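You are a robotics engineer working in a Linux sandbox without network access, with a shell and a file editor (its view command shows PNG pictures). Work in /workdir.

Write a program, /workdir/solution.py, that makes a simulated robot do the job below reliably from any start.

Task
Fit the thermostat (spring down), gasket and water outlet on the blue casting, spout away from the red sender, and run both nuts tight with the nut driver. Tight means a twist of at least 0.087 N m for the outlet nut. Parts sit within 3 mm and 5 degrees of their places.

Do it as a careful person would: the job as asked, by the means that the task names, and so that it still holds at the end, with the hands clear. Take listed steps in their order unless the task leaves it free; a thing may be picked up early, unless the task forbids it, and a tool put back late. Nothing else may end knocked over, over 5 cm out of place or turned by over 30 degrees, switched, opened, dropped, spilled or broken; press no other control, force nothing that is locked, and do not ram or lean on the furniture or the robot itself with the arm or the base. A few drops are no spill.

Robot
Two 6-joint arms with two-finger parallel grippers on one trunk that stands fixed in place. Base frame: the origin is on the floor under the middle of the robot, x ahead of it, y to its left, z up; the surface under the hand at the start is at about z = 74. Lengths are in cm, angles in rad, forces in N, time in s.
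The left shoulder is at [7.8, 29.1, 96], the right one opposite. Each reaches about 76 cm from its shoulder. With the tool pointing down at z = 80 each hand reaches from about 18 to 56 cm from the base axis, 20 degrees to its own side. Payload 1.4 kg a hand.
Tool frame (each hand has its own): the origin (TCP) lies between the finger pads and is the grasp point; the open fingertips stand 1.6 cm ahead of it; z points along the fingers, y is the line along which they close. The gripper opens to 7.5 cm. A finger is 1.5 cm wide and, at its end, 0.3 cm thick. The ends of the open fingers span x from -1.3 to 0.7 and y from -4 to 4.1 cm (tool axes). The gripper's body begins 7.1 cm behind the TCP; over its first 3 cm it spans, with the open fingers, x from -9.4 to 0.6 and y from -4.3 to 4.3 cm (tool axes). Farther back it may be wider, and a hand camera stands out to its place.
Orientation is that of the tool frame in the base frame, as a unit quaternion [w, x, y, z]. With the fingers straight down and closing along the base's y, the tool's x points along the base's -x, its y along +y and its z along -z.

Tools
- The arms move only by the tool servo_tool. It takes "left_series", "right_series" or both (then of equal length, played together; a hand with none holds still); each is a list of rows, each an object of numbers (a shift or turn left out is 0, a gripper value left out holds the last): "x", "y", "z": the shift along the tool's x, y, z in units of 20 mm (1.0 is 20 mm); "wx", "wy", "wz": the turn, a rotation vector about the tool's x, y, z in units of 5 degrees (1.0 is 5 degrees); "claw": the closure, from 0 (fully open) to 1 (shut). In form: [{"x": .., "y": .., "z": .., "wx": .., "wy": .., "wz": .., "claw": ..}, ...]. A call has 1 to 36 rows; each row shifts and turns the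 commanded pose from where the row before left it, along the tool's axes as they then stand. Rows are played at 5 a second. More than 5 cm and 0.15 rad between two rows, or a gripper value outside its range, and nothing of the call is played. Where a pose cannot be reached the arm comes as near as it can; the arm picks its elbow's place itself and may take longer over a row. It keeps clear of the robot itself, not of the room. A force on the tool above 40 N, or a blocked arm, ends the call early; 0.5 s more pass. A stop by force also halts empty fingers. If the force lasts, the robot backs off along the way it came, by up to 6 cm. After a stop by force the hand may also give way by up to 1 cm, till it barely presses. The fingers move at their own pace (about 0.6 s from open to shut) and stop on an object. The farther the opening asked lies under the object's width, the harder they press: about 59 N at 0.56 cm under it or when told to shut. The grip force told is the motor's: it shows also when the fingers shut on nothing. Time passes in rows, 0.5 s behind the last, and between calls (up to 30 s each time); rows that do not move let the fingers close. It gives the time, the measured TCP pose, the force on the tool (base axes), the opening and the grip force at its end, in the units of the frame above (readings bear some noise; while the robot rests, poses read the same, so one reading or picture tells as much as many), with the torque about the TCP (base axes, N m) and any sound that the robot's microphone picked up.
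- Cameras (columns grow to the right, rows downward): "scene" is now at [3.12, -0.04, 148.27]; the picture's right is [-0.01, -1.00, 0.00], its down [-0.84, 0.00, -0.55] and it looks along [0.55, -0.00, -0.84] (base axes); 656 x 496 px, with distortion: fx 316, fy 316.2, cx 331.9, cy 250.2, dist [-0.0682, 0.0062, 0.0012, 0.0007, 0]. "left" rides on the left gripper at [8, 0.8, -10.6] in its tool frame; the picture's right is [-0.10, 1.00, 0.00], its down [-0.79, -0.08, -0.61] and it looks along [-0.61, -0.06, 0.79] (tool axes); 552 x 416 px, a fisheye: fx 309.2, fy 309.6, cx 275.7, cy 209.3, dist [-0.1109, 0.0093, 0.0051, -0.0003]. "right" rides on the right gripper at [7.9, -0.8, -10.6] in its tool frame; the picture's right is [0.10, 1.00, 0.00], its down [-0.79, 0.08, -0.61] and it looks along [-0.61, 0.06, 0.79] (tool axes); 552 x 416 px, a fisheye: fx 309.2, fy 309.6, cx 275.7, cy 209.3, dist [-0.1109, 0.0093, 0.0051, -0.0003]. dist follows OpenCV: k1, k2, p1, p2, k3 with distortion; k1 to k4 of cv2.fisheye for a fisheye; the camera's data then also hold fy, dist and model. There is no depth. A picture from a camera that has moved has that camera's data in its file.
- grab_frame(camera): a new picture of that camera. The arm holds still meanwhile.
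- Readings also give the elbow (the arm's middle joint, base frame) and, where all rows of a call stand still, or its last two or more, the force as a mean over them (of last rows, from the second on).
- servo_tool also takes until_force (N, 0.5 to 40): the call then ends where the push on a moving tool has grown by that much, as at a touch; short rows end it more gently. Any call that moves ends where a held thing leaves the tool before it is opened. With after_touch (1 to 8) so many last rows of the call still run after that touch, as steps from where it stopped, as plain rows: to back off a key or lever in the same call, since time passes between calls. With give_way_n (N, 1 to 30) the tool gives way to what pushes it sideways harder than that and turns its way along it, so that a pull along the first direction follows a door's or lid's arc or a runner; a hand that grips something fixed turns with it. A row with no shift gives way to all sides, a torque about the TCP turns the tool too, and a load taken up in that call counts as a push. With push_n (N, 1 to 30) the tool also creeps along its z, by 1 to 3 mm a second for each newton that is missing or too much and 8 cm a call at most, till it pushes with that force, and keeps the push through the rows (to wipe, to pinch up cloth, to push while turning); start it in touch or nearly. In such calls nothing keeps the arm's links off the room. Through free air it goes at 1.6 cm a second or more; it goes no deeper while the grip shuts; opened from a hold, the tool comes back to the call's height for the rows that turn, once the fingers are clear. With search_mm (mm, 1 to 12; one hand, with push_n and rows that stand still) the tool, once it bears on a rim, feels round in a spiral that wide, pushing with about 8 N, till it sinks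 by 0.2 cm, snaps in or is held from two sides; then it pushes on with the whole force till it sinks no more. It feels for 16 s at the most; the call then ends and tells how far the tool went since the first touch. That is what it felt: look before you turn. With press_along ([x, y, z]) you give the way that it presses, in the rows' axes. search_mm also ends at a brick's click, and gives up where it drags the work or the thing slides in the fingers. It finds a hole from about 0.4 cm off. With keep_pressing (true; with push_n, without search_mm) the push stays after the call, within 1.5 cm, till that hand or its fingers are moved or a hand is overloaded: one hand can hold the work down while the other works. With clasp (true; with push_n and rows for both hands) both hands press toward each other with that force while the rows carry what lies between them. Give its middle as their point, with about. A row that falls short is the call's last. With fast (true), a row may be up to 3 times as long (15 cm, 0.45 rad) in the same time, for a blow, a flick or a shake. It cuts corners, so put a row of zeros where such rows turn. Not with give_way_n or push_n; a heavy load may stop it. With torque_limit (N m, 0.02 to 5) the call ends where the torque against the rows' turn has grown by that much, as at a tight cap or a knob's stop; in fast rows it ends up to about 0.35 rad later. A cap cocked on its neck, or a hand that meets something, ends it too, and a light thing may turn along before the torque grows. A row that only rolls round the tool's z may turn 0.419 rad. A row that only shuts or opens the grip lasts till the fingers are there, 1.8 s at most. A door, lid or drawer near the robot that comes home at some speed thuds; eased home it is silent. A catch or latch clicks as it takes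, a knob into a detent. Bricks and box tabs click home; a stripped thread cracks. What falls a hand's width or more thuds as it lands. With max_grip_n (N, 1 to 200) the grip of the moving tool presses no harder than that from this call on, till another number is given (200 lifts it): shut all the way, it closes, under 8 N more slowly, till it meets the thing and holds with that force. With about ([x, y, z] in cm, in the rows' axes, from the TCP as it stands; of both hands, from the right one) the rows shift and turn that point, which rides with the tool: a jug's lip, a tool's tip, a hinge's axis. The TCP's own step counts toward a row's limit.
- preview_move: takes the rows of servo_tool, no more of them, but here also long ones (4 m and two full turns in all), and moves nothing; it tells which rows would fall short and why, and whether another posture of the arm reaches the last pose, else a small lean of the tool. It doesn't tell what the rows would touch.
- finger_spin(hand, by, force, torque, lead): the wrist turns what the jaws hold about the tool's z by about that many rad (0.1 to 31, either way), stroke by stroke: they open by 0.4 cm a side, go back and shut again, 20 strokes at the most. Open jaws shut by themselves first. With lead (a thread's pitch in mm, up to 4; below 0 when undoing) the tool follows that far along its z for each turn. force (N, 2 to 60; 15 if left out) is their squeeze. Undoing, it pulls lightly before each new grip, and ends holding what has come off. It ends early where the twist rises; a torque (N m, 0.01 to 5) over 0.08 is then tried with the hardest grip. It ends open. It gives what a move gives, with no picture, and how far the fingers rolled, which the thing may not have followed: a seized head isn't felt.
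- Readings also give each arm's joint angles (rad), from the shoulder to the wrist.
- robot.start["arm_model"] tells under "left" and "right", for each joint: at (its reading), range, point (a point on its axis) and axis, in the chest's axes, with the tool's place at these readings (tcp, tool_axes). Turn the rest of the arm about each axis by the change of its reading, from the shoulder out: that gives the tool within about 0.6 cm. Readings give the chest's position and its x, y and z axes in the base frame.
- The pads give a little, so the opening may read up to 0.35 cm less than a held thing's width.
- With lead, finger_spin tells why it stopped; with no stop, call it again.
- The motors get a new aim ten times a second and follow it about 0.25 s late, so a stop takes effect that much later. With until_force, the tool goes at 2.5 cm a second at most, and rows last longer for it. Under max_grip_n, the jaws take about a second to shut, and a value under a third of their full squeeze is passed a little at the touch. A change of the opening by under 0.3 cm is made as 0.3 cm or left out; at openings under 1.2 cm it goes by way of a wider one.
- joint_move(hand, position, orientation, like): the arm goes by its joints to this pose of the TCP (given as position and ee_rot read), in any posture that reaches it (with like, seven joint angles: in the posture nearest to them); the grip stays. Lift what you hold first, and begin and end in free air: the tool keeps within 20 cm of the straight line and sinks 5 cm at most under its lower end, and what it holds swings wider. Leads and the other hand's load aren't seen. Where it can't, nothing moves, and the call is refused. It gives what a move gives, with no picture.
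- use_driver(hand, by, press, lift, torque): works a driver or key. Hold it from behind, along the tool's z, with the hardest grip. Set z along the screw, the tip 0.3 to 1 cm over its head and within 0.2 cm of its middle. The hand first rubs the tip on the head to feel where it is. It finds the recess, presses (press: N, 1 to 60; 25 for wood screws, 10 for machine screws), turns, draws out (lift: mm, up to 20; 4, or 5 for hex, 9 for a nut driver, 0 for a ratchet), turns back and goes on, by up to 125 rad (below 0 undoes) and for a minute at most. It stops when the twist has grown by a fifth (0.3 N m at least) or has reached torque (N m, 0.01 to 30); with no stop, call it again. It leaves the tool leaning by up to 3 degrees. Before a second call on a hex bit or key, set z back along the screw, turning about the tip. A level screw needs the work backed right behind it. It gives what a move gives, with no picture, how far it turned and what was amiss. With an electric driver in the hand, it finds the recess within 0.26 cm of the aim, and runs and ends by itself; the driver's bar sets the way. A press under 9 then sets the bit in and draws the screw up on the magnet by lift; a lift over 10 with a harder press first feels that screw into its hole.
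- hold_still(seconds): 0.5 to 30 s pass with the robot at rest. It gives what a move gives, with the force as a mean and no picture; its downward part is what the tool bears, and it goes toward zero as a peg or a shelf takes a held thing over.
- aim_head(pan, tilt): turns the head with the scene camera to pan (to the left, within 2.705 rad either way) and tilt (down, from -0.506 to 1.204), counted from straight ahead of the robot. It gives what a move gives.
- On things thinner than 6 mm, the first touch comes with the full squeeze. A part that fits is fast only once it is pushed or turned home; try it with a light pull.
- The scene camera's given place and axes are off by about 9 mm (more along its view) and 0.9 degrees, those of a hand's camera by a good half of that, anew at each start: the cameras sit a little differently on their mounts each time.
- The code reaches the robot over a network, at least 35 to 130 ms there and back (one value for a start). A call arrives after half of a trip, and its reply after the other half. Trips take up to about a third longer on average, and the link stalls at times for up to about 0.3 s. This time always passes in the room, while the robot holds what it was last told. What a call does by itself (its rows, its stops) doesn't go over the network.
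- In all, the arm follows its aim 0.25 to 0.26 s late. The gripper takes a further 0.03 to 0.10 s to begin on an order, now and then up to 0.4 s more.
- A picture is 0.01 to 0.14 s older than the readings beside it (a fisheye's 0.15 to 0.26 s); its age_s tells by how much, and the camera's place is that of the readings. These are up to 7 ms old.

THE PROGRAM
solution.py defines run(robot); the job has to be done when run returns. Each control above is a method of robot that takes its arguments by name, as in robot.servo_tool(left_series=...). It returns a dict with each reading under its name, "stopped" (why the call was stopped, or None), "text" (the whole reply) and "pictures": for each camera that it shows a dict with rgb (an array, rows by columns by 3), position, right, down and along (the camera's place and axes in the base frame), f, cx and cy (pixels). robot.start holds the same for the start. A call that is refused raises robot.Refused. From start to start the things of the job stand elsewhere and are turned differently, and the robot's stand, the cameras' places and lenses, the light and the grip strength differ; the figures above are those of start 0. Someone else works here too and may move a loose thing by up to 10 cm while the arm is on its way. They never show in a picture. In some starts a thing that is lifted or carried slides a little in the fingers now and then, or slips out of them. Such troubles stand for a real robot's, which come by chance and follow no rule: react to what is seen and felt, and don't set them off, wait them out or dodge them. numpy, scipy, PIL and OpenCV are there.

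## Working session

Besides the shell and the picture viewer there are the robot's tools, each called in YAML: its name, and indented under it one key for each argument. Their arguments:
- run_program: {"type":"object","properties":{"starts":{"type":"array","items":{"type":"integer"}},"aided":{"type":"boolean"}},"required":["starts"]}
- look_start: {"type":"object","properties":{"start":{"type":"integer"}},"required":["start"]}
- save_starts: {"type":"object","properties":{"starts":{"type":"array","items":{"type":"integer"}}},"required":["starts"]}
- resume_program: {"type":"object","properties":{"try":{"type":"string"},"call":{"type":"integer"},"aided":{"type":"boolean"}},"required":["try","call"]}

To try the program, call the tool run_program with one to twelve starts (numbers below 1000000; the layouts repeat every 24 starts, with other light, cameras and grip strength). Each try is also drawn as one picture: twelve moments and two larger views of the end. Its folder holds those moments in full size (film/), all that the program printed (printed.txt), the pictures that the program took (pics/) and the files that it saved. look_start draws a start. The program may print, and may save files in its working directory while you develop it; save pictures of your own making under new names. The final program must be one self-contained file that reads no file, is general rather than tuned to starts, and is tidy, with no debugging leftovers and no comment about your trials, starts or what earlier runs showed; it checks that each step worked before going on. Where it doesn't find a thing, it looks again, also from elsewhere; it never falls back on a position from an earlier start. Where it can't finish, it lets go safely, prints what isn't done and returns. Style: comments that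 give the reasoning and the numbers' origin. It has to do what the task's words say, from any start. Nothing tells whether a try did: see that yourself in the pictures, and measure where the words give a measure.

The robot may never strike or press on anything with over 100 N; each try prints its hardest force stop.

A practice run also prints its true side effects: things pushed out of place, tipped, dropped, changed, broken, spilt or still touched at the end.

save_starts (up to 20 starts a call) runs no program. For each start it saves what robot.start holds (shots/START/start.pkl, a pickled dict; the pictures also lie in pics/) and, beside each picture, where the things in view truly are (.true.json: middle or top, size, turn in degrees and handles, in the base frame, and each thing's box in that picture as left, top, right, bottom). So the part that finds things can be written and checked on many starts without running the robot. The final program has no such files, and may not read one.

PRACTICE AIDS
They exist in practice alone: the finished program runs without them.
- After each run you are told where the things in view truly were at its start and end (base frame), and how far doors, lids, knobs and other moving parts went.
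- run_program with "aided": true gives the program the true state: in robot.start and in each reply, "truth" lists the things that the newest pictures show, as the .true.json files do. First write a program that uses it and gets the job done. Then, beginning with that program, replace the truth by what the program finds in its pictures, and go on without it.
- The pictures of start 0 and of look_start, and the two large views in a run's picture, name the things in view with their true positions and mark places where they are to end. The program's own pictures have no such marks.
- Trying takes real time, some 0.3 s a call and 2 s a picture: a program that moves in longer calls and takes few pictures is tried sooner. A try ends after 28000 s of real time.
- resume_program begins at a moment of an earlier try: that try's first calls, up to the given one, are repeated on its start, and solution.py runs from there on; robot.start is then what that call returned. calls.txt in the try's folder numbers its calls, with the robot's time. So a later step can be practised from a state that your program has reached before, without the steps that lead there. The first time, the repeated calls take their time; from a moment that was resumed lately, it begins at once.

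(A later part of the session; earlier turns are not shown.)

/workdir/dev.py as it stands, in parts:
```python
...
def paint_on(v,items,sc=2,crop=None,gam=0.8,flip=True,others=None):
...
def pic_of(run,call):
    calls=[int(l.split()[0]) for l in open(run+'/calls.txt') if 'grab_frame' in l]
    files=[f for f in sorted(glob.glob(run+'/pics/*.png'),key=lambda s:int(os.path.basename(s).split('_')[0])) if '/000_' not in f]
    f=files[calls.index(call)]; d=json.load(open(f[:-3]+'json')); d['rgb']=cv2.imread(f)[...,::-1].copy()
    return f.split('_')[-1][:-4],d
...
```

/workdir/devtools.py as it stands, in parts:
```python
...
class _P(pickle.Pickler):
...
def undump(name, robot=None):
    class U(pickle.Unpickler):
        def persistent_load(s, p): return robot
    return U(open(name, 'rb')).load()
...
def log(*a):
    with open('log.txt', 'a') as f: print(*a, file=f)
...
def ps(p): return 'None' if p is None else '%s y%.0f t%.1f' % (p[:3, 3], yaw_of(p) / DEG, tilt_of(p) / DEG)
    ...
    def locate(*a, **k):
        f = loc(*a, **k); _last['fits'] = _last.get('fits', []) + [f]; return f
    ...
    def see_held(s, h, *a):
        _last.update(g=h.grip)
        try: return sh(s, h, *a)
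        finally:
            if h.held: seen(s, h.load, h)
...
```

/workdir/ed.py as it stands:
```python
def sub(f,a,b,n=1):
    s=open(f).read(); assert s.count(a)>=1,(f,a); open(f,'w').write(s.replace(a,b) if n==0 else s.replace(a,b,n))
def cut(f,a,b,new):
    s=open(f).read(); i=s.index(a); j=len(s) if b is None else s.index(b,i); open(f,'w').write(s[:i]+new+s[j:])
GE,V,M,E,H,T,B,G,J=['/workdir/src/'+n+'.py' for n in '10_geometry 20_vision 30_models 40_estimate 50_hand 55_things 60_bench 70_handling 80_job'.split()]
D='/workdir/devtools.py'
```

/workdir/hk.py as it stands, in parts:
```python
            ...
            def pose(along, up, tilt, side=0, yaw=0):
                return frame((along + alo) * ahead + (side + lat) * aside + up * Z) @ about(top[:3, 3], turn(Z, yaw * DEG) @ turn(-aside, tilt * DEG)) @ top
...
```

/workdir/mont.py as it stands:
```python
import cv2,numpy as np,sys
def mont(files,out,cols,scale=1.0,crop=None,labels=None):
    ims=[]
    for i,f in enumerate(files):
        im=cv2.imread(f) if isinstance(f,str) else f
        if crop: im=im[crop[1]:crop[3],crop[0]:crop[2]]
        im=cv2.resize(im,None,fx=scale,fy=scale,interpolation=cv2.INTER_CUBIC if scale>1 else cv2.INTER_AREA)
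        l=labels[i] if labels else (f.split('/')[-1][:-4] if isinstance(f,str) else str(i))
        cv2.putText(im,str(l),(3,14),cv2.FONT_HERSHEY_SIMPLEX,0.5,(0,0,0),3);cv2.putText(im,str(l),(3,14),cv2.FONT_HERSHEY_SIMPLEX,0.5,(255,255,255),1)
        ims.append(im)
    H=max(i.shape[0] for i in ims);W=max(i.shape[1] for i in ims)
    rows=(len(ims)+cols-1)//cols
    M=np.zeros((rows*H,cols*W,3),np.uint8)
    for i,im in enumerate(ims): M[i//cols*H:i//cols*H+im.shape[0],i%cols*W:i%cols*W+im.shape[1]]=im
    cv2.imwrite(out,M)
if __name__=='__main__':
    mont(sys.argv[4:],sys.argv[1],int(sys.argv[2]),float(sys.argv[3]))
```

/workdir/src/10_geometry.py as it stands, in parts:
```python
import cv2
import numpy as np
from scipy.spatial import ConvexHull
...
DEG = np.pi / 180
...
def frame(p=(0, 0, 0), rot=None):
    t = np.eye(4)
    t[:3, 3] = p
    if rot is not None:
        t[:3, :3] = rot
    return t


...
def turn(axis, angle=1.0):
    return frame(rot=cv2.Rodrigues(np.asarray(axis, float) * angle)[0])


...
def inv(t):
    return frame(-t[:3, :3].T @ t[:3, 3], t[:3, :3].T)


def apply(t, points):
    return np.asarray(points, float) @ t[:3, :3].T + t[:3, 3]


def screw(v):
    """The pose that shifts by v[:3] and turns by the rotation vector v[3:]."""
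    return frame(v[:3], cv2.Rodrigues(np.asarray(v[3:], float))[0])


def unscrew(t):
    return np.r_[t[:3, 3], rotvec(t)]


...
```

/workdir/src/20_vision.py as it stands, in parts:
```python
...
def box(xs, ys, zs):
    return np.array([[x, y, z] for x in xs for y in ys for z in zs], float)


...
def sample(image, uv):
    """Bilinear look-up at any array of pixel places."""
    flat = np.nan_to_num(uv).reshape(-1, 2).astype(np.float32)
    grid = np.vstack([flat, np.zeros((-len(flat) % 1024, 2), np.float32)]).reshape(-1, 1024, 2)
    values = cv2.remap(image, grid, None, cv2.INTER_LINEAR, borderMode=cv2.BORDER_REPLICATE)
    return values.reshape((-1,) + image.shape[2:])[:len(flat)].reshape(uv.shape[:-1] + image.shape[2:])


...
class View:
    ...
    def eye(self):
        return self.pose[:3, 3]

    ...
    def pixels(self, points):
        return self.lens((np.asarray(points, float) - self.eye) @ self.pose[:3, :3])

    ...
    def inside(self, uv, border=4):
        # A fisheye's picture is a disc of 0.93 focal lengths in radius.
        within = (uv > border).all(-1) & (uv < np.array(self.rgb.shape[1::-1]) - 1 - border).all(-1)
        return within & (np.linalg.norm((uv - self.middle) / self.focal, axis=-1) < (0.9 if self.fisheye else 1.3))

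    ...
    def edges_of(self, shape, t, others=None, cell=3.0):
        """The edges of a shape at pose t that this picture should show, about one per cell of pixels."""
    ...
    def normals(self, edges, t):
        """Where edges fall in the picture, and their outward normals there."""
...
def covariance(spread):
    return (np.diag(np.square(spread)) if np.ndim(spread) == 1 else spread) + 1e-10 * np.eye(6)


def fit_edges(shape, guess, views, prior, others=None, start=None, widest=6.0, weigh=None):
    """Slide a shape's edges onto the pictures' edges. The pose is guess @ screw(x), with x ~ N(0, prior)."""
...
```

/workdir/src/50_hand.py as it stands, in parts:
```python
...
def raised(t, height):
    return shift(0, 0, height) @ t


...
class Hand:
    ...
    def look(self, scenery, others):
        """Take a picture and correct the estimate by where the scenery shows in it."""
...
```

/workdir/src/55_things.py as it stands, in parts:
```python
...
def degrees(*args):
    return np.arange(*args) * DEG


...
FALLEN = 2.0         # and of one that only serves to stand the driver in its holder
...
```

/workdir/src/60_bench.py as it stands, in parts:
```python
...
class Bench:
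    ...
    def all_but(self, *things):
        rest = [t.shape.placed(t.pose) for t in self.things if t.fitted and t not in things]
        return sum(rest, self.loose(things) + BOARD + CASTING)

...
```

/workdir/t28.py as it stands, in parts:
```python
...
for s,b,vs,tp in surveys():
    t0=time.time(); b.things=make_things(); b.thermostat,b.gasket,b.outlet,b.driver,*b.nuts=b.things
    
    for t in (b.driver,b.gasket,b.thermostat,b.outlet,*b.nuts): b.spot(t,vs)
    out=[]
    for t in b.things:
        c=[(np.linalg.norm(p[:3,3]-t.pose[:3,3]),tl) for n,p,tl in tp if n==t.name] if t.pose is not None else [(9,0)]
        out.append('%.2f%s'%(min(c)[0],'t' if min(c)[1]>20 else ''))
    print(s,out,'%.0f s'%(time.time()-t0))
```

View /workdir/v/m.png

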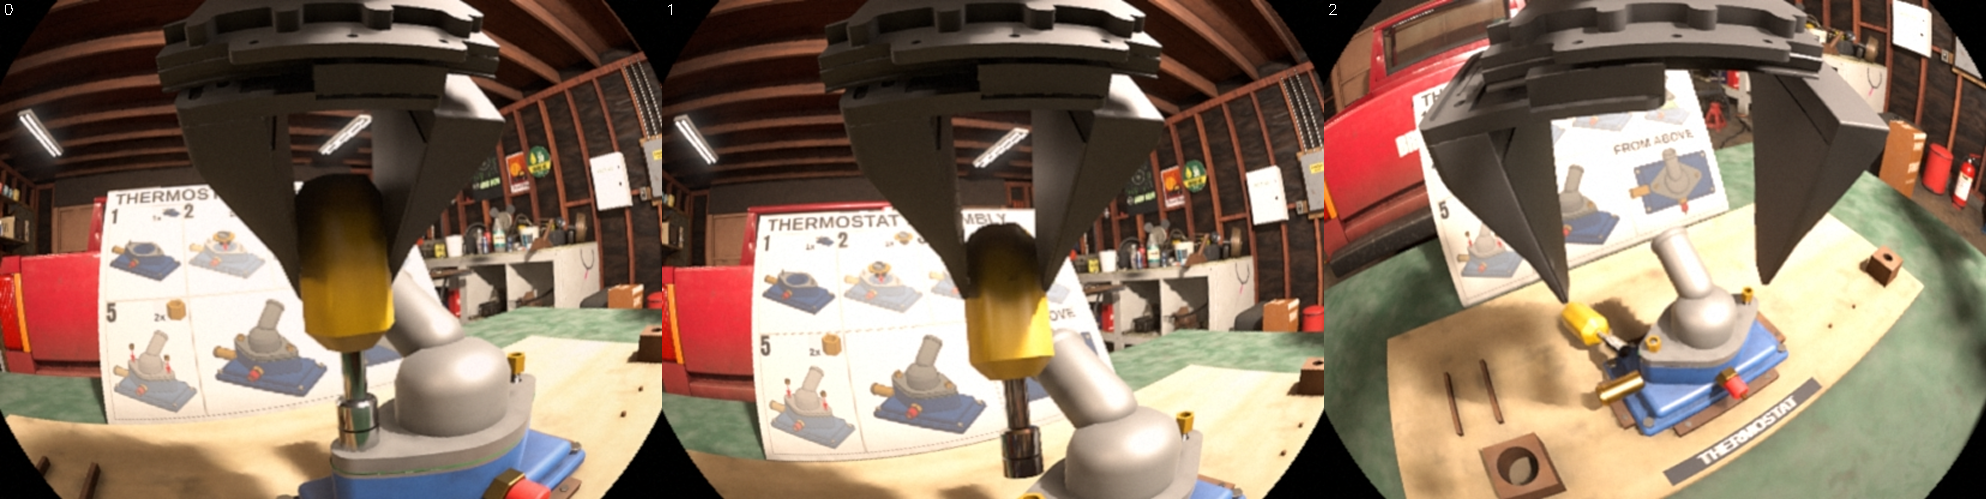

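```bash
cd /workdir && sed -n '/^def fit_edges/,$p' src/20_vision.py; sed -n '/^def search_paint/,/^def /p' src/20_vision.py | head -0; grep -n "^def \|^class \|    def " src/20_vision.py
```

```text
def fit_edges(shape, guess, views, prior, others=None, start=None, widest=6.0, weigh=None):
    """Slide a shape's edges onto the pictures' edges. The pose is guess @ screw(x), with x ~ N(0, prior)."""
    prior = covariance(prior)
    stiff = np.linalg.inv(prior)
    x = np.zeros(6) if start is None else np.array(start, float)
    cov, share, count, painted = prior, 0.0, 0, []
    reaches = [r for r in (14, 9, 6, 4, 3, 2) if r <= widest] + [2, 1.5]
    for k, reach in enumerate(reaches):
        t = guess @ screw(x)
        if k in (0, len(reaches) - 3):
            edges = [v.edges_of(shape, t, others) for v in views]
        nudged = [guess @ screw(x + 1e-4 * d) for d in np.eye(6)]
        jac, offsets, strengths, weights, painted = [], [], [], [], []
        for v, e in zip(views, edges):
            if len(e):
                uv, normal = v.normals(e, t)
                jac.append(np.stack([((v.pixels(apply(n, e[:, :3])) - uv) * normal).sum(1) * 1e4 for n in nudged], 1))
                offset, strength = v.steps(uv, normal, e[:, 16], reach)
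                offsets.append(offset)
                strengths.append(strength)
                weights.append(np.ones(len(e)) if weigh is None else weigh(e))
                if k == len(reaches) - 1:
                    for paint in set(e[:, 16]) - {ANY}:
                        inside = np.array([uv - 1.5 * normal, uv - 3 * normal])[:, e[:, 16] == paint]
                        painted += list(sample(v.paint(int(paint)), inside).max(0))
        if not jac:
            break
        jac, offsets, strengths, weights = (np.concatenate(a) for a in (jac, offsets, strengths, weights))
        dx = np.zeros(6)
        for width in np.geomspace(0.6 * reach, max(0.3 * reach, 0.55), 4):
            # Each edge point is shared among its candidate steps and the chance that none is right.
            match = strengths * np.exp(-0.5 * ((offsets - (jac @ dx)[:, None]) / width) ** 2)
            total = match.sum(1)
            aim = (match * offsets).sum(1) / (total + 1e-9)
            # Neighbouring points err alike, so each counts as a reading with an error of 1.2 px.
            w = weights * total / (total + 0.15) / max(1.2, width) ** 2
            info = jac.T @ (jac * w[:, None])
            cov = np.linalg.inv(info + stiff)
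            dx = cov @ (jac.T @ (w * aim) - stiff @ x)
        x = x + dx
        met = (strengths * np.exp(-0.5 * ((offsets - (jac @ dx)[:, None]) / 0.7) ** 2)).max(1)
        share, count = np.average(ramp(met, 0.05, 0.45), weights=weights + 1e-9), len(met)
    return Fit(guess @ screw(x), x, cov, share, count, np.mean(painted) if painted else 1.0)


def search_paint(shape, guess, views, prior, others=None):
    """Draw many poses from the prior and close in on those whose outline has the right colours on its inside.

    Returns the best change x from the guess (see fit_edges) and its score, from 0 to 1."""
    root = np.linalg.cholesky(covariance(prior))
    parts = []
    for v in views:
        e = v.edges_of(shape, guess, others)
        e = e[e[:, 16] != ANY]
        e = e[::len(e) // 400 + 1]
        if len(e):
            uv, normal = v.normals(e, guess)
            rate = np.stack([(v.pixels(apply(guess @ screw(1e-3 * d), e[:, :3])) - uv) * 1e3 for d in root.T])
            parts += [(v, int(p), uv[i], normal[i], rate[:, i]) for p in np.unique(e[:, 16]) for i in [e[:, 16] == p]]
    if not parts:
        return np.zeros(6), 0.0
    reach = np.sqrt(np.median(np.concatenate([(rate ** 2).sum((0, 2)) for *_, rate in parts])))
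    size = np.sqrt(np.concatenate([uv for _, _, uv, *_ in parts]).var(0).sum())
    dice = np.random.default_rng(0)
    z, spread = np.zeros((1, 6)), 1.3
    while True:
        z = np.vstack([z, z[dice.integers(len(z), size=1500)] + spread * dice.normal(size=(1500, 6))])
        blur = float(np.clip(round(min(0.3 * reach * spread, 0.3 * size)), 1, 10))
        score = 0
        for v, paint, uv, normal, rate in parts:
            places = uv + np.tensordot(z, rate, 1)
            colour = v.paint(paint, blur)
            score += (sample(colour, places - 1.5 * blur * normal) - sample(colour, places + 1.5 * blur * normal)).sum(1)
        score = score / sum(len(uv) for _, _, uv, *_ in parts)
        best = np.argsort(-score + 0.003 * (z * z).sum(1))[:20]
        z, spread = z[best], 0.6 * spread
        if reach * spread < 1.0:
            return root @ z[0], score[best[0]]


def locate(shape, guess, views, prior, others=None, weigh=None, draws=6):
    """Fit edges from several beginnings, since parallel edges a few pixels apart can trap a single fit."""
    prior = covariance(prior)
    starts = [None, search_paint(shape, guess, views, prior, others)[0]]
    starts += list(np.random.default_rng(1).multivariate_normal(np.zeros(6), prior, draws))
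    fits = [fit_edges(shape, guess, views, prior, others, x, 4, weigh) for x in starts]
    most = max(f.count for f in fits)
    return max(fits, key=lambda f: f.share * min(f.count, 0.8 * most) - 0.3 * f.x @ np.linalg.solve(prior, f.x))


def sweep(shape, guess, view, paint, reach):
    """Slide a guess over the table to where its outline best encloses the paint; returns a score and the pose."""
    e = shape.outline(apply(inv(guess), view.eye))
    e = e[e[:, 16] == paint]
    e = e[::len(e) // 120 + 1]
    e = e[~shape.hides(e[:, :3], apply(inv(guess), view.eye), e[:, 17])]
    if not len(e):
        return 0.0, guess
    uv, normal = view.normals(e, guess)
    rate = np.stack([view.pixels(apply(guess, e[:, :3]) + 0.1 * d) - uv for d in (X, Y)]) * 10
    steps = np.linspace(-reach, reach, 15)
    shifts = np.stack(np.meshgrid(steps, steps), -1).reshape(-1, 2)
    blur = float(np.clip(round(abs(rate).mean() * reach / 5), 1, 6))
    places, colour = uv + np.tensordot(shifts, rate, 1), view.paint(paint, blur)
    score = (sample(colour, places - 1.5 * blur * normal) - sample(colour, places + 1.5 * blur * normal)).mean(1)
    return score.max(), shift(*shifts[score.argmax()], 0) @ guess
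5:def ring(radius, z=0.0, n=24, start=0.0):
10:def lathe(profile, n=24, start=0.0):
15:def box(xs, ys, zs):
19:def spaced(line, step):
29:class Shape:
32:    def __init__(self, step=0.15):
37:    def _note(self, points, along, a, b, out, sharp, paint, solid):
42:    def solid(self, corners, paint=None, creases=False, step=None):
61:    def line(self, points, normal, paint=0, closed=True, flip=False):
68:    def placed(self, t):
79:    def __add__(self, other):
86:    def of_paint(self, paint):
91:    def outline(self, eye):
102:    def hides(self, points, eye, owner=None, margin=-0.03):
118:    def clearance(self, points, limit=7.0):
135:def sample(image, uv):
143:def ramp(x, low, high):
147:def unbleached(rgb):
155:class View:
158:    def __init__(self, picture):
173:    def eye(self):
176:    def paint(self, paint, blur=0.0):
197:    def cast(self, wood):
206:    def lens(self, p):
219:    def pixels(self, points):
222:    def rays(self, uv):
232:    def on_level(self, uv, z):
236:    def inside(self, uv, border=4):
241:    def shows(self, points, others=None):
247:    def patches(self, paint, size, others):
256:        def disc(width):
264:    def edges_of(self, shape, t, others=None, cell=3.0):
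274:    def normals(self, edges, t):
283:    def steps(self, uv, normal, paints, reach):
302:class Fit:
305:    def __init__(self, pose, x, cov, share, count, painted):
311:def covariance(spread):
315:def fit_edges(shape, guess, views, prior, others=None, start=None, widest=6.0, weigh=None):
360:def search_paint(shape, guess, views, prior, others=None):
395:def locate(shape, guess, views, prior, others=None, weigh=None, draws=6):
405:def sweep(shape, guess, view, paint, reach):
```

```bash
cd /workdir && sed -n '/== 6/,$p' runs/033_start34/log.txt | cut -c1-150 | sed -n 8,45p; cat > t_sl.py <<'EOF'
from dev import *
r='runs/033_start53'
job=undump(r+'/ck_5.pkl')[0]
d=job.driver; h=job.hands[0]
ok=d.penalty<FALLEN
g=min(d.grasps[ok],key=lambda g:abs(np.arccos(-g[2,2])/DEG-55))
h.held,h.grip=d,inv(g)
class R:
    def __init__(s,c): s.c=c
    def grab_frame(s,camera): return {'pictures':{camera:pic_of(r,s.c)[1]}}
h.opening=2.7
for c in (197,199,209,213,302):
    h.robot=R(c); p=job.see_held(h,0.1); print(c,ps(p))
h.robot=R(305); view=job.look(h); others=job.all_but(d); thing=d; hand=h
def seek(shape,spreads, pivot=0.0, draws=6):
    grip = turn(Y, pivot) @ hand.grip
    rates = np.stack([unscrew(inv(grip) @ screw(1e-4 * d) @ grip) * 1e4 for d in np.eye(6)], 1)
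    return locate(shape, hand.pose @ grip, [view], rates @ covariance(spreads) @ rates.T, others, draws=draws)
ims=[]
for shape in (d.in_hand,d.shape):
  for pv in degrees(-32,33,8):
    f=seek(shape,[1.2,.05,1.2,.02,.07,.02],pv,0); f2=fit_edges(d.in_hand,f.pose,[view],[.1,.1,.1,.02,.02,.02],others,widest=3)
    print('%.0f'%(pv/DEG),ps(f.pose),apply(f.pose,[0,0,4.9]),'%.2f %.2f %d  %.2f'%(f.merit,f.share,f.count,f2.merit))
    if shape is d.shape: ims.append(paint_on(view,[(shape,f.pose)],crop=((275,130),130),sc=1.5))
mont(ims,'v/m.png',5)
EOF
python t_sl.py
```

```text
[368] TEXT stopped in row 5 (left hand): the held thing left the tool; the commanded pose is now the measured one
  FAIL the left arm was stopped: stopped in row 5 (left hand): the held thing left the tool; the commanded pose is now the measured one
[371]  FIND nut driver
[373]  spot nut driver [ 12.07 -13.96  -4.07] y95 t88.9  true [  7.3 -14.5  -4.1] y6 t90
[373]  plan nut driver right pen 3.0 lean 29 q [ 27.  51. -11. -70. -11. -20.] -> [ 34.  33.  25. -70.  27.  68.] STOP [-16.    -6.    -5.36] y-165 t9
[376]  spot nut driver [ 12.1  -14.07  -4.05] y96 t89.4  true [  7.3 -14.5  -4.1] y6 t90
[376]  plan nut driver right pen 3.0 lean 29 q [ 27.  51.  -9. -71. -11. -19.] -> [ 34.  33.  25. -70.  27.  68.] STOP [-16.    -6.    -5.36] y-165 t9
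[385]  lifted [ 12.23 -14.01   0.52] y96 t90.1 F [ 0.   0.6 -3.1]
[386]   held [ 12.25 -13.95   0.48] y97 t90.1 m 0.85 0.84 dg [ 0.11 -0.1  -0.12] F [ 0.   0.6 -3.1]  true [  7.5 -14.5   0.4] y8 t90
[386]  pick nut driver True 3.07
[388]   held [-15.76  -6.13  -2.1 ] y-166 t89.4 m 0.88 0.88 dg [-0.04  0.01 -0.01] F [0.6 0.3 1.1]  true [-14.6 -10.8  -2.1] y103 t90
[390]   held [-15.91  -6.01  -4.35] y-165 t89.9 m 0.87 0.87 dg [-0.01 -0.01  0.  ] F [-3.2 -2.   1. ]  true [-14.7 -10.6  -4.3] y103 t90
[397]  spot nut driver [-15.94  -6.14  -5.54] y-166 t89.5  true [-14.7 -10.7  -5.6] y103 t90
[397]  plan nut driver right pen 2.0 lean 29 q [  23.   40.   28.  -73.   27. -100.] -> [  13.   11.   59. -132.   -4.   -2.] goal
[400]  spot nut driver [-16.04  -5.95  -5.56] y-166 t89.9  true [-14.7 -10.7  -5.6] y103 t90
[400]  plan nut driver right pen 2.0 lean 30 q [  23.   39.   29.  -74.   28. -101.] -> [  13.   10.   59. -132.   -4.   -3.] goal
[406]  lifted [-16.05  -6.06  -1.22] y-166 t90.0 F [ 0.1  0.6 -3.8]
[407]   held [-16.18  -6.    -1.24] y-164 t91.1 m 0.90 0.88 dg [ 0.01 -0.04 -0.09] F [ 0.1  0.6 -3.8]  true [-14.9 -10.7  -1.3] y103 t90
[407]  pick nut driver True 3.09
[407]  hook_in False
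[409]   held [ -4.05 -29.03   0.25] y-80 t12.5 m 0.90 0.90 dg [ 0.02 -0.03 -0.  ] F [-1.2  0.8  1.7]  true [ -3.1 -28.9   5.1] y-142 t11
[411]   held [ -3.9  -29.21  -1.6 ] y-80 t12.4 m 0.90 0.90 dg [ 0.01 -0.01 -0.  ] F [-0.3 -0.2  1.7]  true [ -2.9 -29.1   3.2] y-142 t11
[415]   held [ -3.61 -29.06  -3.49] y-80 t0.4 m 0.83 0.84 dg [0.01 0.01 0.01] F [-3.6 -2.3  0.5]  true [ -3.6 -29.1   1.4] y-140 t1
[415]  hook_in True
[417]   held [ -3.71 -29.04  -5.49] y-80 t0.5 m 0.85 0.84 dg [-0.02 -0.01 -0.02] F [0.8 0.5 2.9]  true [ -3.6 -29.1  -0.6] y-140 t1
[421]  check nut driver [ -3.53 -29.    -5.53] y-80 t0.1 m 0.99  true [ -3.6 -29.   -0.6] y-140 t0
[421]  plan nut driver right pen 0.0 lean 45 q [  5.  18.  41. -99.  23.  26.] -> [ 31.  39. -15. -59.  31.  39.] goal
[423]  spot nut driver [ -3.55 -28.99  -5.49] y-89 t0.2  true [ -3.6 -29.   -0.6] y-140 t0
[423]  plan nut driver right pen 0.0 lean 45 q [   7.   17.   43. -104.   15.   17.] -> [ 31.  40. -15. -60.  31.  39.] goal
[445]  lifted [ -3.18 -28.91  -1.01] y-84 t1.7 F [ 0.9 -0.5 -3.3]
[446]   held [ -3.22 -29.01  -1.05] y-84 t1.1 m 0.96 0.96 dg [ 0.16 -0.   -0.02] F [ 0.9 -0.5 -3.3]  true [ -3.4 -29.1   3.9] y-144 t2
[446]  pick nut driver True 2.71
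[448]  see_nut [ 0.   -4.6   1.37] y42 t0.0  true [ 0.  -4.6  1.3] y42 t0
== 7 putting the nut driver back call 448 t=1221 real 2304
[450]   held [ -3.65 -28.95   0.18] y-109 t14.2 m 0.90 0.91 dg [-0.01 -0.02  0.  ] F [ 0.2 -0.5  2.3]  true [ -4.9 -29.2   4.9] y-168 t15
[452]   held [ -3.36 -29.04  -1.5 ] y-110 t15.0 m 0.86 0.86 dg [-0.01 -0.    0.  ] F [ 0.1 -0.9  2.3]  true [ -4.7 -29.3   3.2] y-170 t16
[456]   held [ -3.53 -28.97  -3.28] y-110 t0.2 m 0.91 0.92 dg [-0.03 -0.03 -0.01] F [-2.1 -0.3  1.8]  true [ -3.7 -29.    1.7] y-170 t1
[456]  hook_in True
197 [-0.24  4.84  5.36] y-39 t14.6
199 [-0.09  4.79  3.36] y-38 t15.3
209 [-0.25  4.5   3.1 ] y-33 t10.9
213 [0.06 4.57 1.53] y-34 t0.8
302 [0.1  4.61 0.94] y-13 t0.4
-32 [4.86 2.82 4.93] y-15 t34.7 [2.31 3.95 8.96] 0.42 0.42 132  0.41
-24 [4.59 3.   4.68] y-14 t29.6 [2.36 3.94 8.94] 0.46 0.46 131  0.43
-16 [3.36 3.7  4.21] y-14 t15.6 [2.1  4.08 8.93] 0.48 0.48 145  0.44
-8 [2.3  3.83 3.91] y-15 t8.8 [1.65 4.19 8.76] 0.39 0.39 156  0.39
0 [1.59 4.19 3.93] y-15 t1.9 [1.46 4.28 8.83] 0.40 0.40 157  0.42
8 [0.66 4.52 3.96] y-14 t6.3 [1.18 4.38 8.83] 0.37 0.37 176  0.38
16 [-0.15  4.75  4.2 ] y-15 t14.6 [1.04 4.43 8.94] 0.37 0.37 164  0.36
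24 [-0.86  5.08  4.42] y-14 t21.2 [0.82 4.51 8.98] 0.39 0.39 175  0.37
32 [-1.79  5.31  5.06] y-15 t30.2 [0.57 4.59 9.29] 0.45 0.45 173  0.42
-32 [6.71 2.23 3.37] y-14 t35.5 [4.07 3.3  7.36] 0.33 0.33 125  0.41
-24 [4.52 3.02 4.65] y-14 t28.8 [2.35 3.94 8.94] 0.25 0.33 131  0.44
-16 [6.5  2.4  2.73] y-15 t22.4 [4.76 3.07 7.27] 0.33 0.33 135  0.43
-8 [4.82 2.91 2.37] y-15 t12.9 [3.84 3.39 7.14] 0.43 0.43 136  0.51
0 [3.5  3.33 2.11] y-14 t1.9 [3.51 3.48 7.01] 0.52 0.52 158  0.58
8 [3.46 3.42 2.23] y-14 t6.4 [4.   3.34 7.1 ] 0.34 0.34 162  0.52
16 [1.97 3.97 2.85] y-14 t19.3 [3.52 3.51 7.47] 0.41 0.41 162  0.52
24 [1.63 4.12 2.96] y-15 t24.9 [3.6  3.48 7.4 ] 0.42 0.42 154  0.45
32 [0.55 4.63 3.3 ] y-15 t29.6 [2.82 3.79 7.56] 0.37 0.37 168  0.46
```

```bash
cd /workdir && sed -n 155,176p src/20_vision.py; sed -n 206,310p src/20_vision.py
```

```text
class View:
    """A picture with its lens, the camera's pose and whatever stands in front of it."""

    def __init__(self, picture):
        self.rgb = picture['rgb'].astype(np.float32)
        axes = np.c_[picture['right'], picture['down'], picture['along']]
        self.told = frame(picture['position'], Rotation.from_matrix(axes).as_matrix())
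        self.pose = self.told
        self.focal = np.array([picture['f'], picture.get('fy', picture['f'])])
        self.middle = np.array([picture['cx'], picture['cy']])
        self.dist = np.array(picture.get('dist', np.zeros(5)), float)
        self.fisheye = picture.get('model') == 'fisheye'
        self.screen = Shape()             # the own hand, in the camera's frame
        self.balance = np.ones(3, np.float32)
        self.maps = {}
        self.fit, self.strange = None, False      # how the scenery fits, and whether it is plainly elsewhere

    @property
    def eye(self):
        return self.pose[:3, 3]

    def paint(self, paint, blur=0.0):
    def lens(self, p):
        k = self.dist
        if self.fisheye:
            r = np.hypot(p[..., 0], p[..., 1]) + 1e-12
            t = np.arctan2(r, p[..., 2])
            bent = t * np.polyval([k[3], k[2], k[1], k[0], 1], t * t)
            return p[..., :2] * (bent / r)[..., None] * self.focal + self.middle
        x, y = (np.clip(p[..., i] / np.maximum(p[..., 2], 1e-3), -1.6, 1.6) for i in (0, 1))
        r2 = x * x + y * y
        g = 1 + r2 * (k[0] + r2 * (k[1] + r2 * k[4]))
        return np.stack([x * g + 2 * k[2] * x * y + k[3] * (r2 + 2 * x * x),
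                         y * g + k[2] * (r2 + 2 * y * y) + 2 * k[3] * x * y], -1) * self.focal + self.middle

    def pixels(self, points):
        return self.lens((np.asarray(points, float) - self.eye) @ self.pose[:3, :3])

    def rays(self, uv):
        """Unit rays through pixels, by iterating the lens."""
        want = (np.reshape(uv, (-1, 2)) - self.middle) / self.focal
        guess = want.copy()
        for _ in range(20):
            r = np.linalg.norm(guess, axis=1, keepdims=True) + 1e-12
            ray = np.c_[guess * np.sin(r) / r, np.cos(r)] if self.fisheye else unit(np.c_[guess, np.ones(len(guess))])
            guess += want - (self.lens(ray) - self.middle) / self.focal
        return ray @ self.pose[:3, :3].T

    def on_level(self, uv, z):
        rays = self.rays(uv)
        return self.eye + rays * ((z - self.eye[2]) / np.minimum(rays[:, 2], -1e-3))[:, None]

    def inside(self, uv, border=4):
        # A fisheye's picture is a disc of 0.93 focal lengths in radius.
        within = (uv > border).all(-1) & (uv < np.array(self.rgb.shape[1::-1]) - 1 - border).all(-1)
        return within & (np.linalg.norm((uv - self.middle) / self.focal, axis=-1) < (0.9 if self.fisheye else 1.3))

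    def shows(self, points, others=None):
        """Which points are in the picture and not behind the own hand or the other things."""
        points = np.reshape(points, (-1, 3))
        seen = self.inside(self.pixels(points)) & ~self.screen.hides(apply(inv(self.pose), points), np.zeros(3), margin=0.08)
        return seen if others is None else seen & ~others.hides(points, self.eye)

    def patches(self, paint, size, others):
        """The middles (px) of the patches of a paint that are about `size` cm wide or more, but for known things."""
        cell = 0.15 if size < 1 else 0.3
        grid = np.stack(np.meshgrid(np.arange(-28, 21, cell), np.arange(-46, 46, cell), [-5.0]), -1)[:, :, 0]
        uv = self.pixels(grid)
        mask = (sample(self.paint(paint), uv) > 0.5) & self.inside(uv)
        mask[mask] = ~(others.hides(grid[mask], self.eye, margin=0.35)
                       | self.screen.hides(apply(inv(self.pose), grid[mask]), np.zeros(3), margin=0.3))

        def disc(width):
            return cv2.getStructuringElement(cv2.MORPH_ELLIPSE, (int(width / cell) | 1,) * 2)

        # Rings are closed up, except by the grey of the outlet, which has none and whose hue also shows in specks.
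        mask = cv2.morphologyEx(mask.astype(np.uint8), cv2.MORPH_CLOSE, disc(0.3 if paint == GREY else 1.8 * size))
        count, labels, stats, _ = cv2.connectedComponentsWithStats(cv2.morphologyEx(mask, cv2.MORPH_OPEN, disc(0.7 * size)))
        return [uv[labels == i].mean(0) for i in range(1, count) if stats[i, 4] * cell ** 2 < 25 * size ** 2]

    def edges_of(self, shape, t, others=None, cell=3.0):
        """The edges of a shape at pose t that this picture should show, about one per cell of pixels."""
        eye = apply(inv(t), self.eye)
        e = shape.outline(eye)
        uv = self.pixels(apply(t, e[:, :3]))
        keep = np.flatnonzero(self.inside(uv))
        e = e[keep[np.unique((uv[keep] // cell) @ [1, 1000], return_index=True)[1]]]
        e = e[~shape.hides(e[:, :3], eye, e[:, 17])]
        return e[self.shows(apply(t, e[:, :3]), others)]

    def normals(self, edges, t):
        """Where edges fall in the picture, and their outward normals there."""
        p = apply(t, edges[:, :3])
        uv = self.pixels(p)
        along = unit(self.pixels(p + 0.01 * edges[:, 3:6] @ t[:3, :3].T) - uv)
        normal = np.c_[along[:, 1], -along[:, 0]]
        out = self.pixels(p + 0.01 * edges[:, 12:15] @ t[:3, :3].T) - uv
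        return uv, normal * np.where((normal * out).sum(1) < 0, -1, 1)[:, None]

    def steps(self, uv, normal, paints, reach):
        """The strongest steps in colour along each normal: their offsets (px) and strengths."""
        s = np.arange(-np.ceil(reach) - 1, np.ceil(reach) + 1.1, 0.5)
        along = np.c_[-normal[:, 1], normal[:, 0]][:, None]
        places = uv[:, None] + s[:, None] * normal[:, None]
        profile = sum(sample(self.rgb, places + k * along) for k in (-0.8, 0, 0.8)) / 3
        slope = np.linalg.norm(profile[:, 2:] - profile[:, :-2], axis=2)
        a, b, c = slope[:, :-2], slope[:, 1:-1], slope[:, 2:]
        offset = s[2:-2] + 0.25 * (a - c) / np.minimum(a - 2 * b + c, -1e-6)
        # Below 3 grey levels a pixel a step is grain; beyond some 20 it is no surer for being stronger.
        strength = np.where((b >= a) & (b > c), ramp(b, 2.5, 6) * (0.4 + 0.6 * b / (b + 12)), 0)
        for paint in np.unique(paints[paints != ANY]):
            like = sample(self.paint(int(paint)), places[paints == paint])
            like = np.pad(like, ((0, 0), (2, 2)), 'edge')
            strength[paints == paint] *= 0.3 + 0.7 * ramp(like[:, :-8] - like[:, 8:], 0, 0.4)
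        best = np.argsort(-strength, axis=1)[:, :3 if reach < 5 else 5]
        return np.take_along_axis(offset, best, 1), np.take_along_axis(strength, best, 1)


class Fit:
    """A pose found by edges: its change x from the guess, the covariance of x, and the share of edges met."""

    def __init__(self, pose, x, cov, share, count, painted):
        self.pose, self.x, self.cov, self.share, self.count = pose, x, cov, share, count
        # Right fits meet 0.7 to 0.95 of their edges and have the paint inside; grain alone meets up to 0.45.
        self.merit = share * ramp(painted, 0.1, 0.4) * ramp(count, 8, 25)
```

```bash
cd /workdir && cat > e4.py <<'EOF'
from ed import *
sub(V, '''def locate(shape''', '''def search_edges(shape, guess, view, shifts, others=None):
    """Of many shifts of a guess, the one that best lays its edges on slopes of brightness; returns a score and the pose."""
    e = view.edges_of(shape, guess, others, 4.0)
    if len(e) < 8:
        return 0.0, guess
    uv = view.pixels(apply(guess, e[:, :3]) + shifts[:, None])
    across = abs((sample(view.slopes, uv) * view.normals(e, guess)[1]).sum(2))
    score = (np.minimum(across, 0.8) * view.inside(uv)).mean(1)
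    return score.max(), frame(shifts[score.argmax()]) @ guess


def locate(shape''')
sub(V, '''    def paint(self, paint, blur=0.0):''', '''    @cached_property
    def slopes(self):
        """How the brightness changes to the right and downward, as a share of itself."""
        light = cv2.GaussianBlur(np.log(self.rgb.mean(2) + 10), (0, 0), 1)
        return np.dstack([cv2.Sobel(light, -1, 1, 0), cv2.Sobel(light, -1, 0, 1)])

    def paint(self, paint, blur=0.0):''')
sub(GE, 'import cv2\n', 'from functools import cached_property\n\nimport cv2\n')
EOF
python e4.py; sed -n 135,142p src/20_vision.py; cat >> t_sl.py <<'EOF'
EOF
python - <<'EOF'
s=open('/workdir/t_sl.py').read()
s=s[:s.index('ims=[]')]+'''
t0=time.time()
steps=np.arange(-1.3,1.31,.1); shifts=box(steps,[0],steps)@hand.pose[:3,:3].T
c=[search_edges(d.in_hand, raised(hand.pose@turn(Y,pv)@hand.grip,-dn), view, shifts, others) for pv in degrees(-32,33,4) for dn in (0,1.2)]
c.sort(key=lambda k:-k[0]); print(time.time()-t0)
ims=[]
for sc,p in c[:10]:
    f=fit_edges(d.in_hand,p,[view],[.15,.15,.15,.03,.03,.03],others,widest=4)
    print('%.2f'%sc,ps(f.pose),apply(f.pose,[0,0,4.9]),'%.2f %d'%(f.merit,f.count))
    ims.append(paint_on(view,[(d.in_hand,f.pose)],crop=((275,130),130),sc=1.5))
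mont(ims,'v/m.png',5)
'''
open('/workdir/t_sl.py','w').write(s)
EOF
python t_sl.py
```

```text
def sample(image, uv):
    """Bilinear look-up at any array of pixel places."""
    flat = np.nan_to_num(uv).reshape(-1, 2).astype(np.float32)
    grid = np.vstack([flat, np.zeros((-len(flat) % 1024, 2), np.float32)]).reshape(-1, 1024, 2)
    values = cv2.remap(image, grid, None, cv2.INTER_LINEAR, borderMode=cv2.BORDER_REPLICATE)
    return values.reshape((-1,) + image.shape[2:])[:len(flat)].reshape(uv.shape[:-1] + image.shape[2:])


197 [-0.24  4.84  5.36] y-39 t14.6
199 [-0.09  4.79  3.36] y-38 t15.3
209 [-0.25  4.5   3.1 ] y-33 t10.9
213 [0.06 4.57 1.53] y-34 t0.8
302 [0.1  4.61 0.94] y-13 t0.4
0.7080204486846924
0.65 [0.94 4.48 2.69] y-15 t16.1 [2.21 4.01 7.4 ] 0.92 167
0.62 [1.13 4.38 2.61] y-15 t14.2 [2.27 3.98 7.36] 0.86 165
0.60 [0.78 4.55 2.75] y-15 t17.7 [2.18 4.03 7.42] 0.91 163
0.60 [1.57 4.16 2.47] y-14 t9.0 [2.31 3.96 7.31] 0.78 164
0.58 [1.18 4.39 2.77] y-14 t4.0 [1.51 4.28 7.66] 0.70 176
0.57 [0.98 4.49 2.82] y-14 t7.3 [1.56 4.25 7.68] 0.72 175
0.56 [1.17 4.39 2.78] y-14 t4.6 [1.54 4.26 7.66] 0.73 173
0.56 [1.56 4.21 2.76] y-14 t0.8 [1.51 4.26 7.66] 0.63 178
0.55 [3.   3.55 2.55] y-14 t8.9 [2.35 3.93 7.39] 0.65 155
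0.55 [1.37 4.31 2.75] y-13 t1.1 [1.46 4.29 7.65] 0.66 172
```

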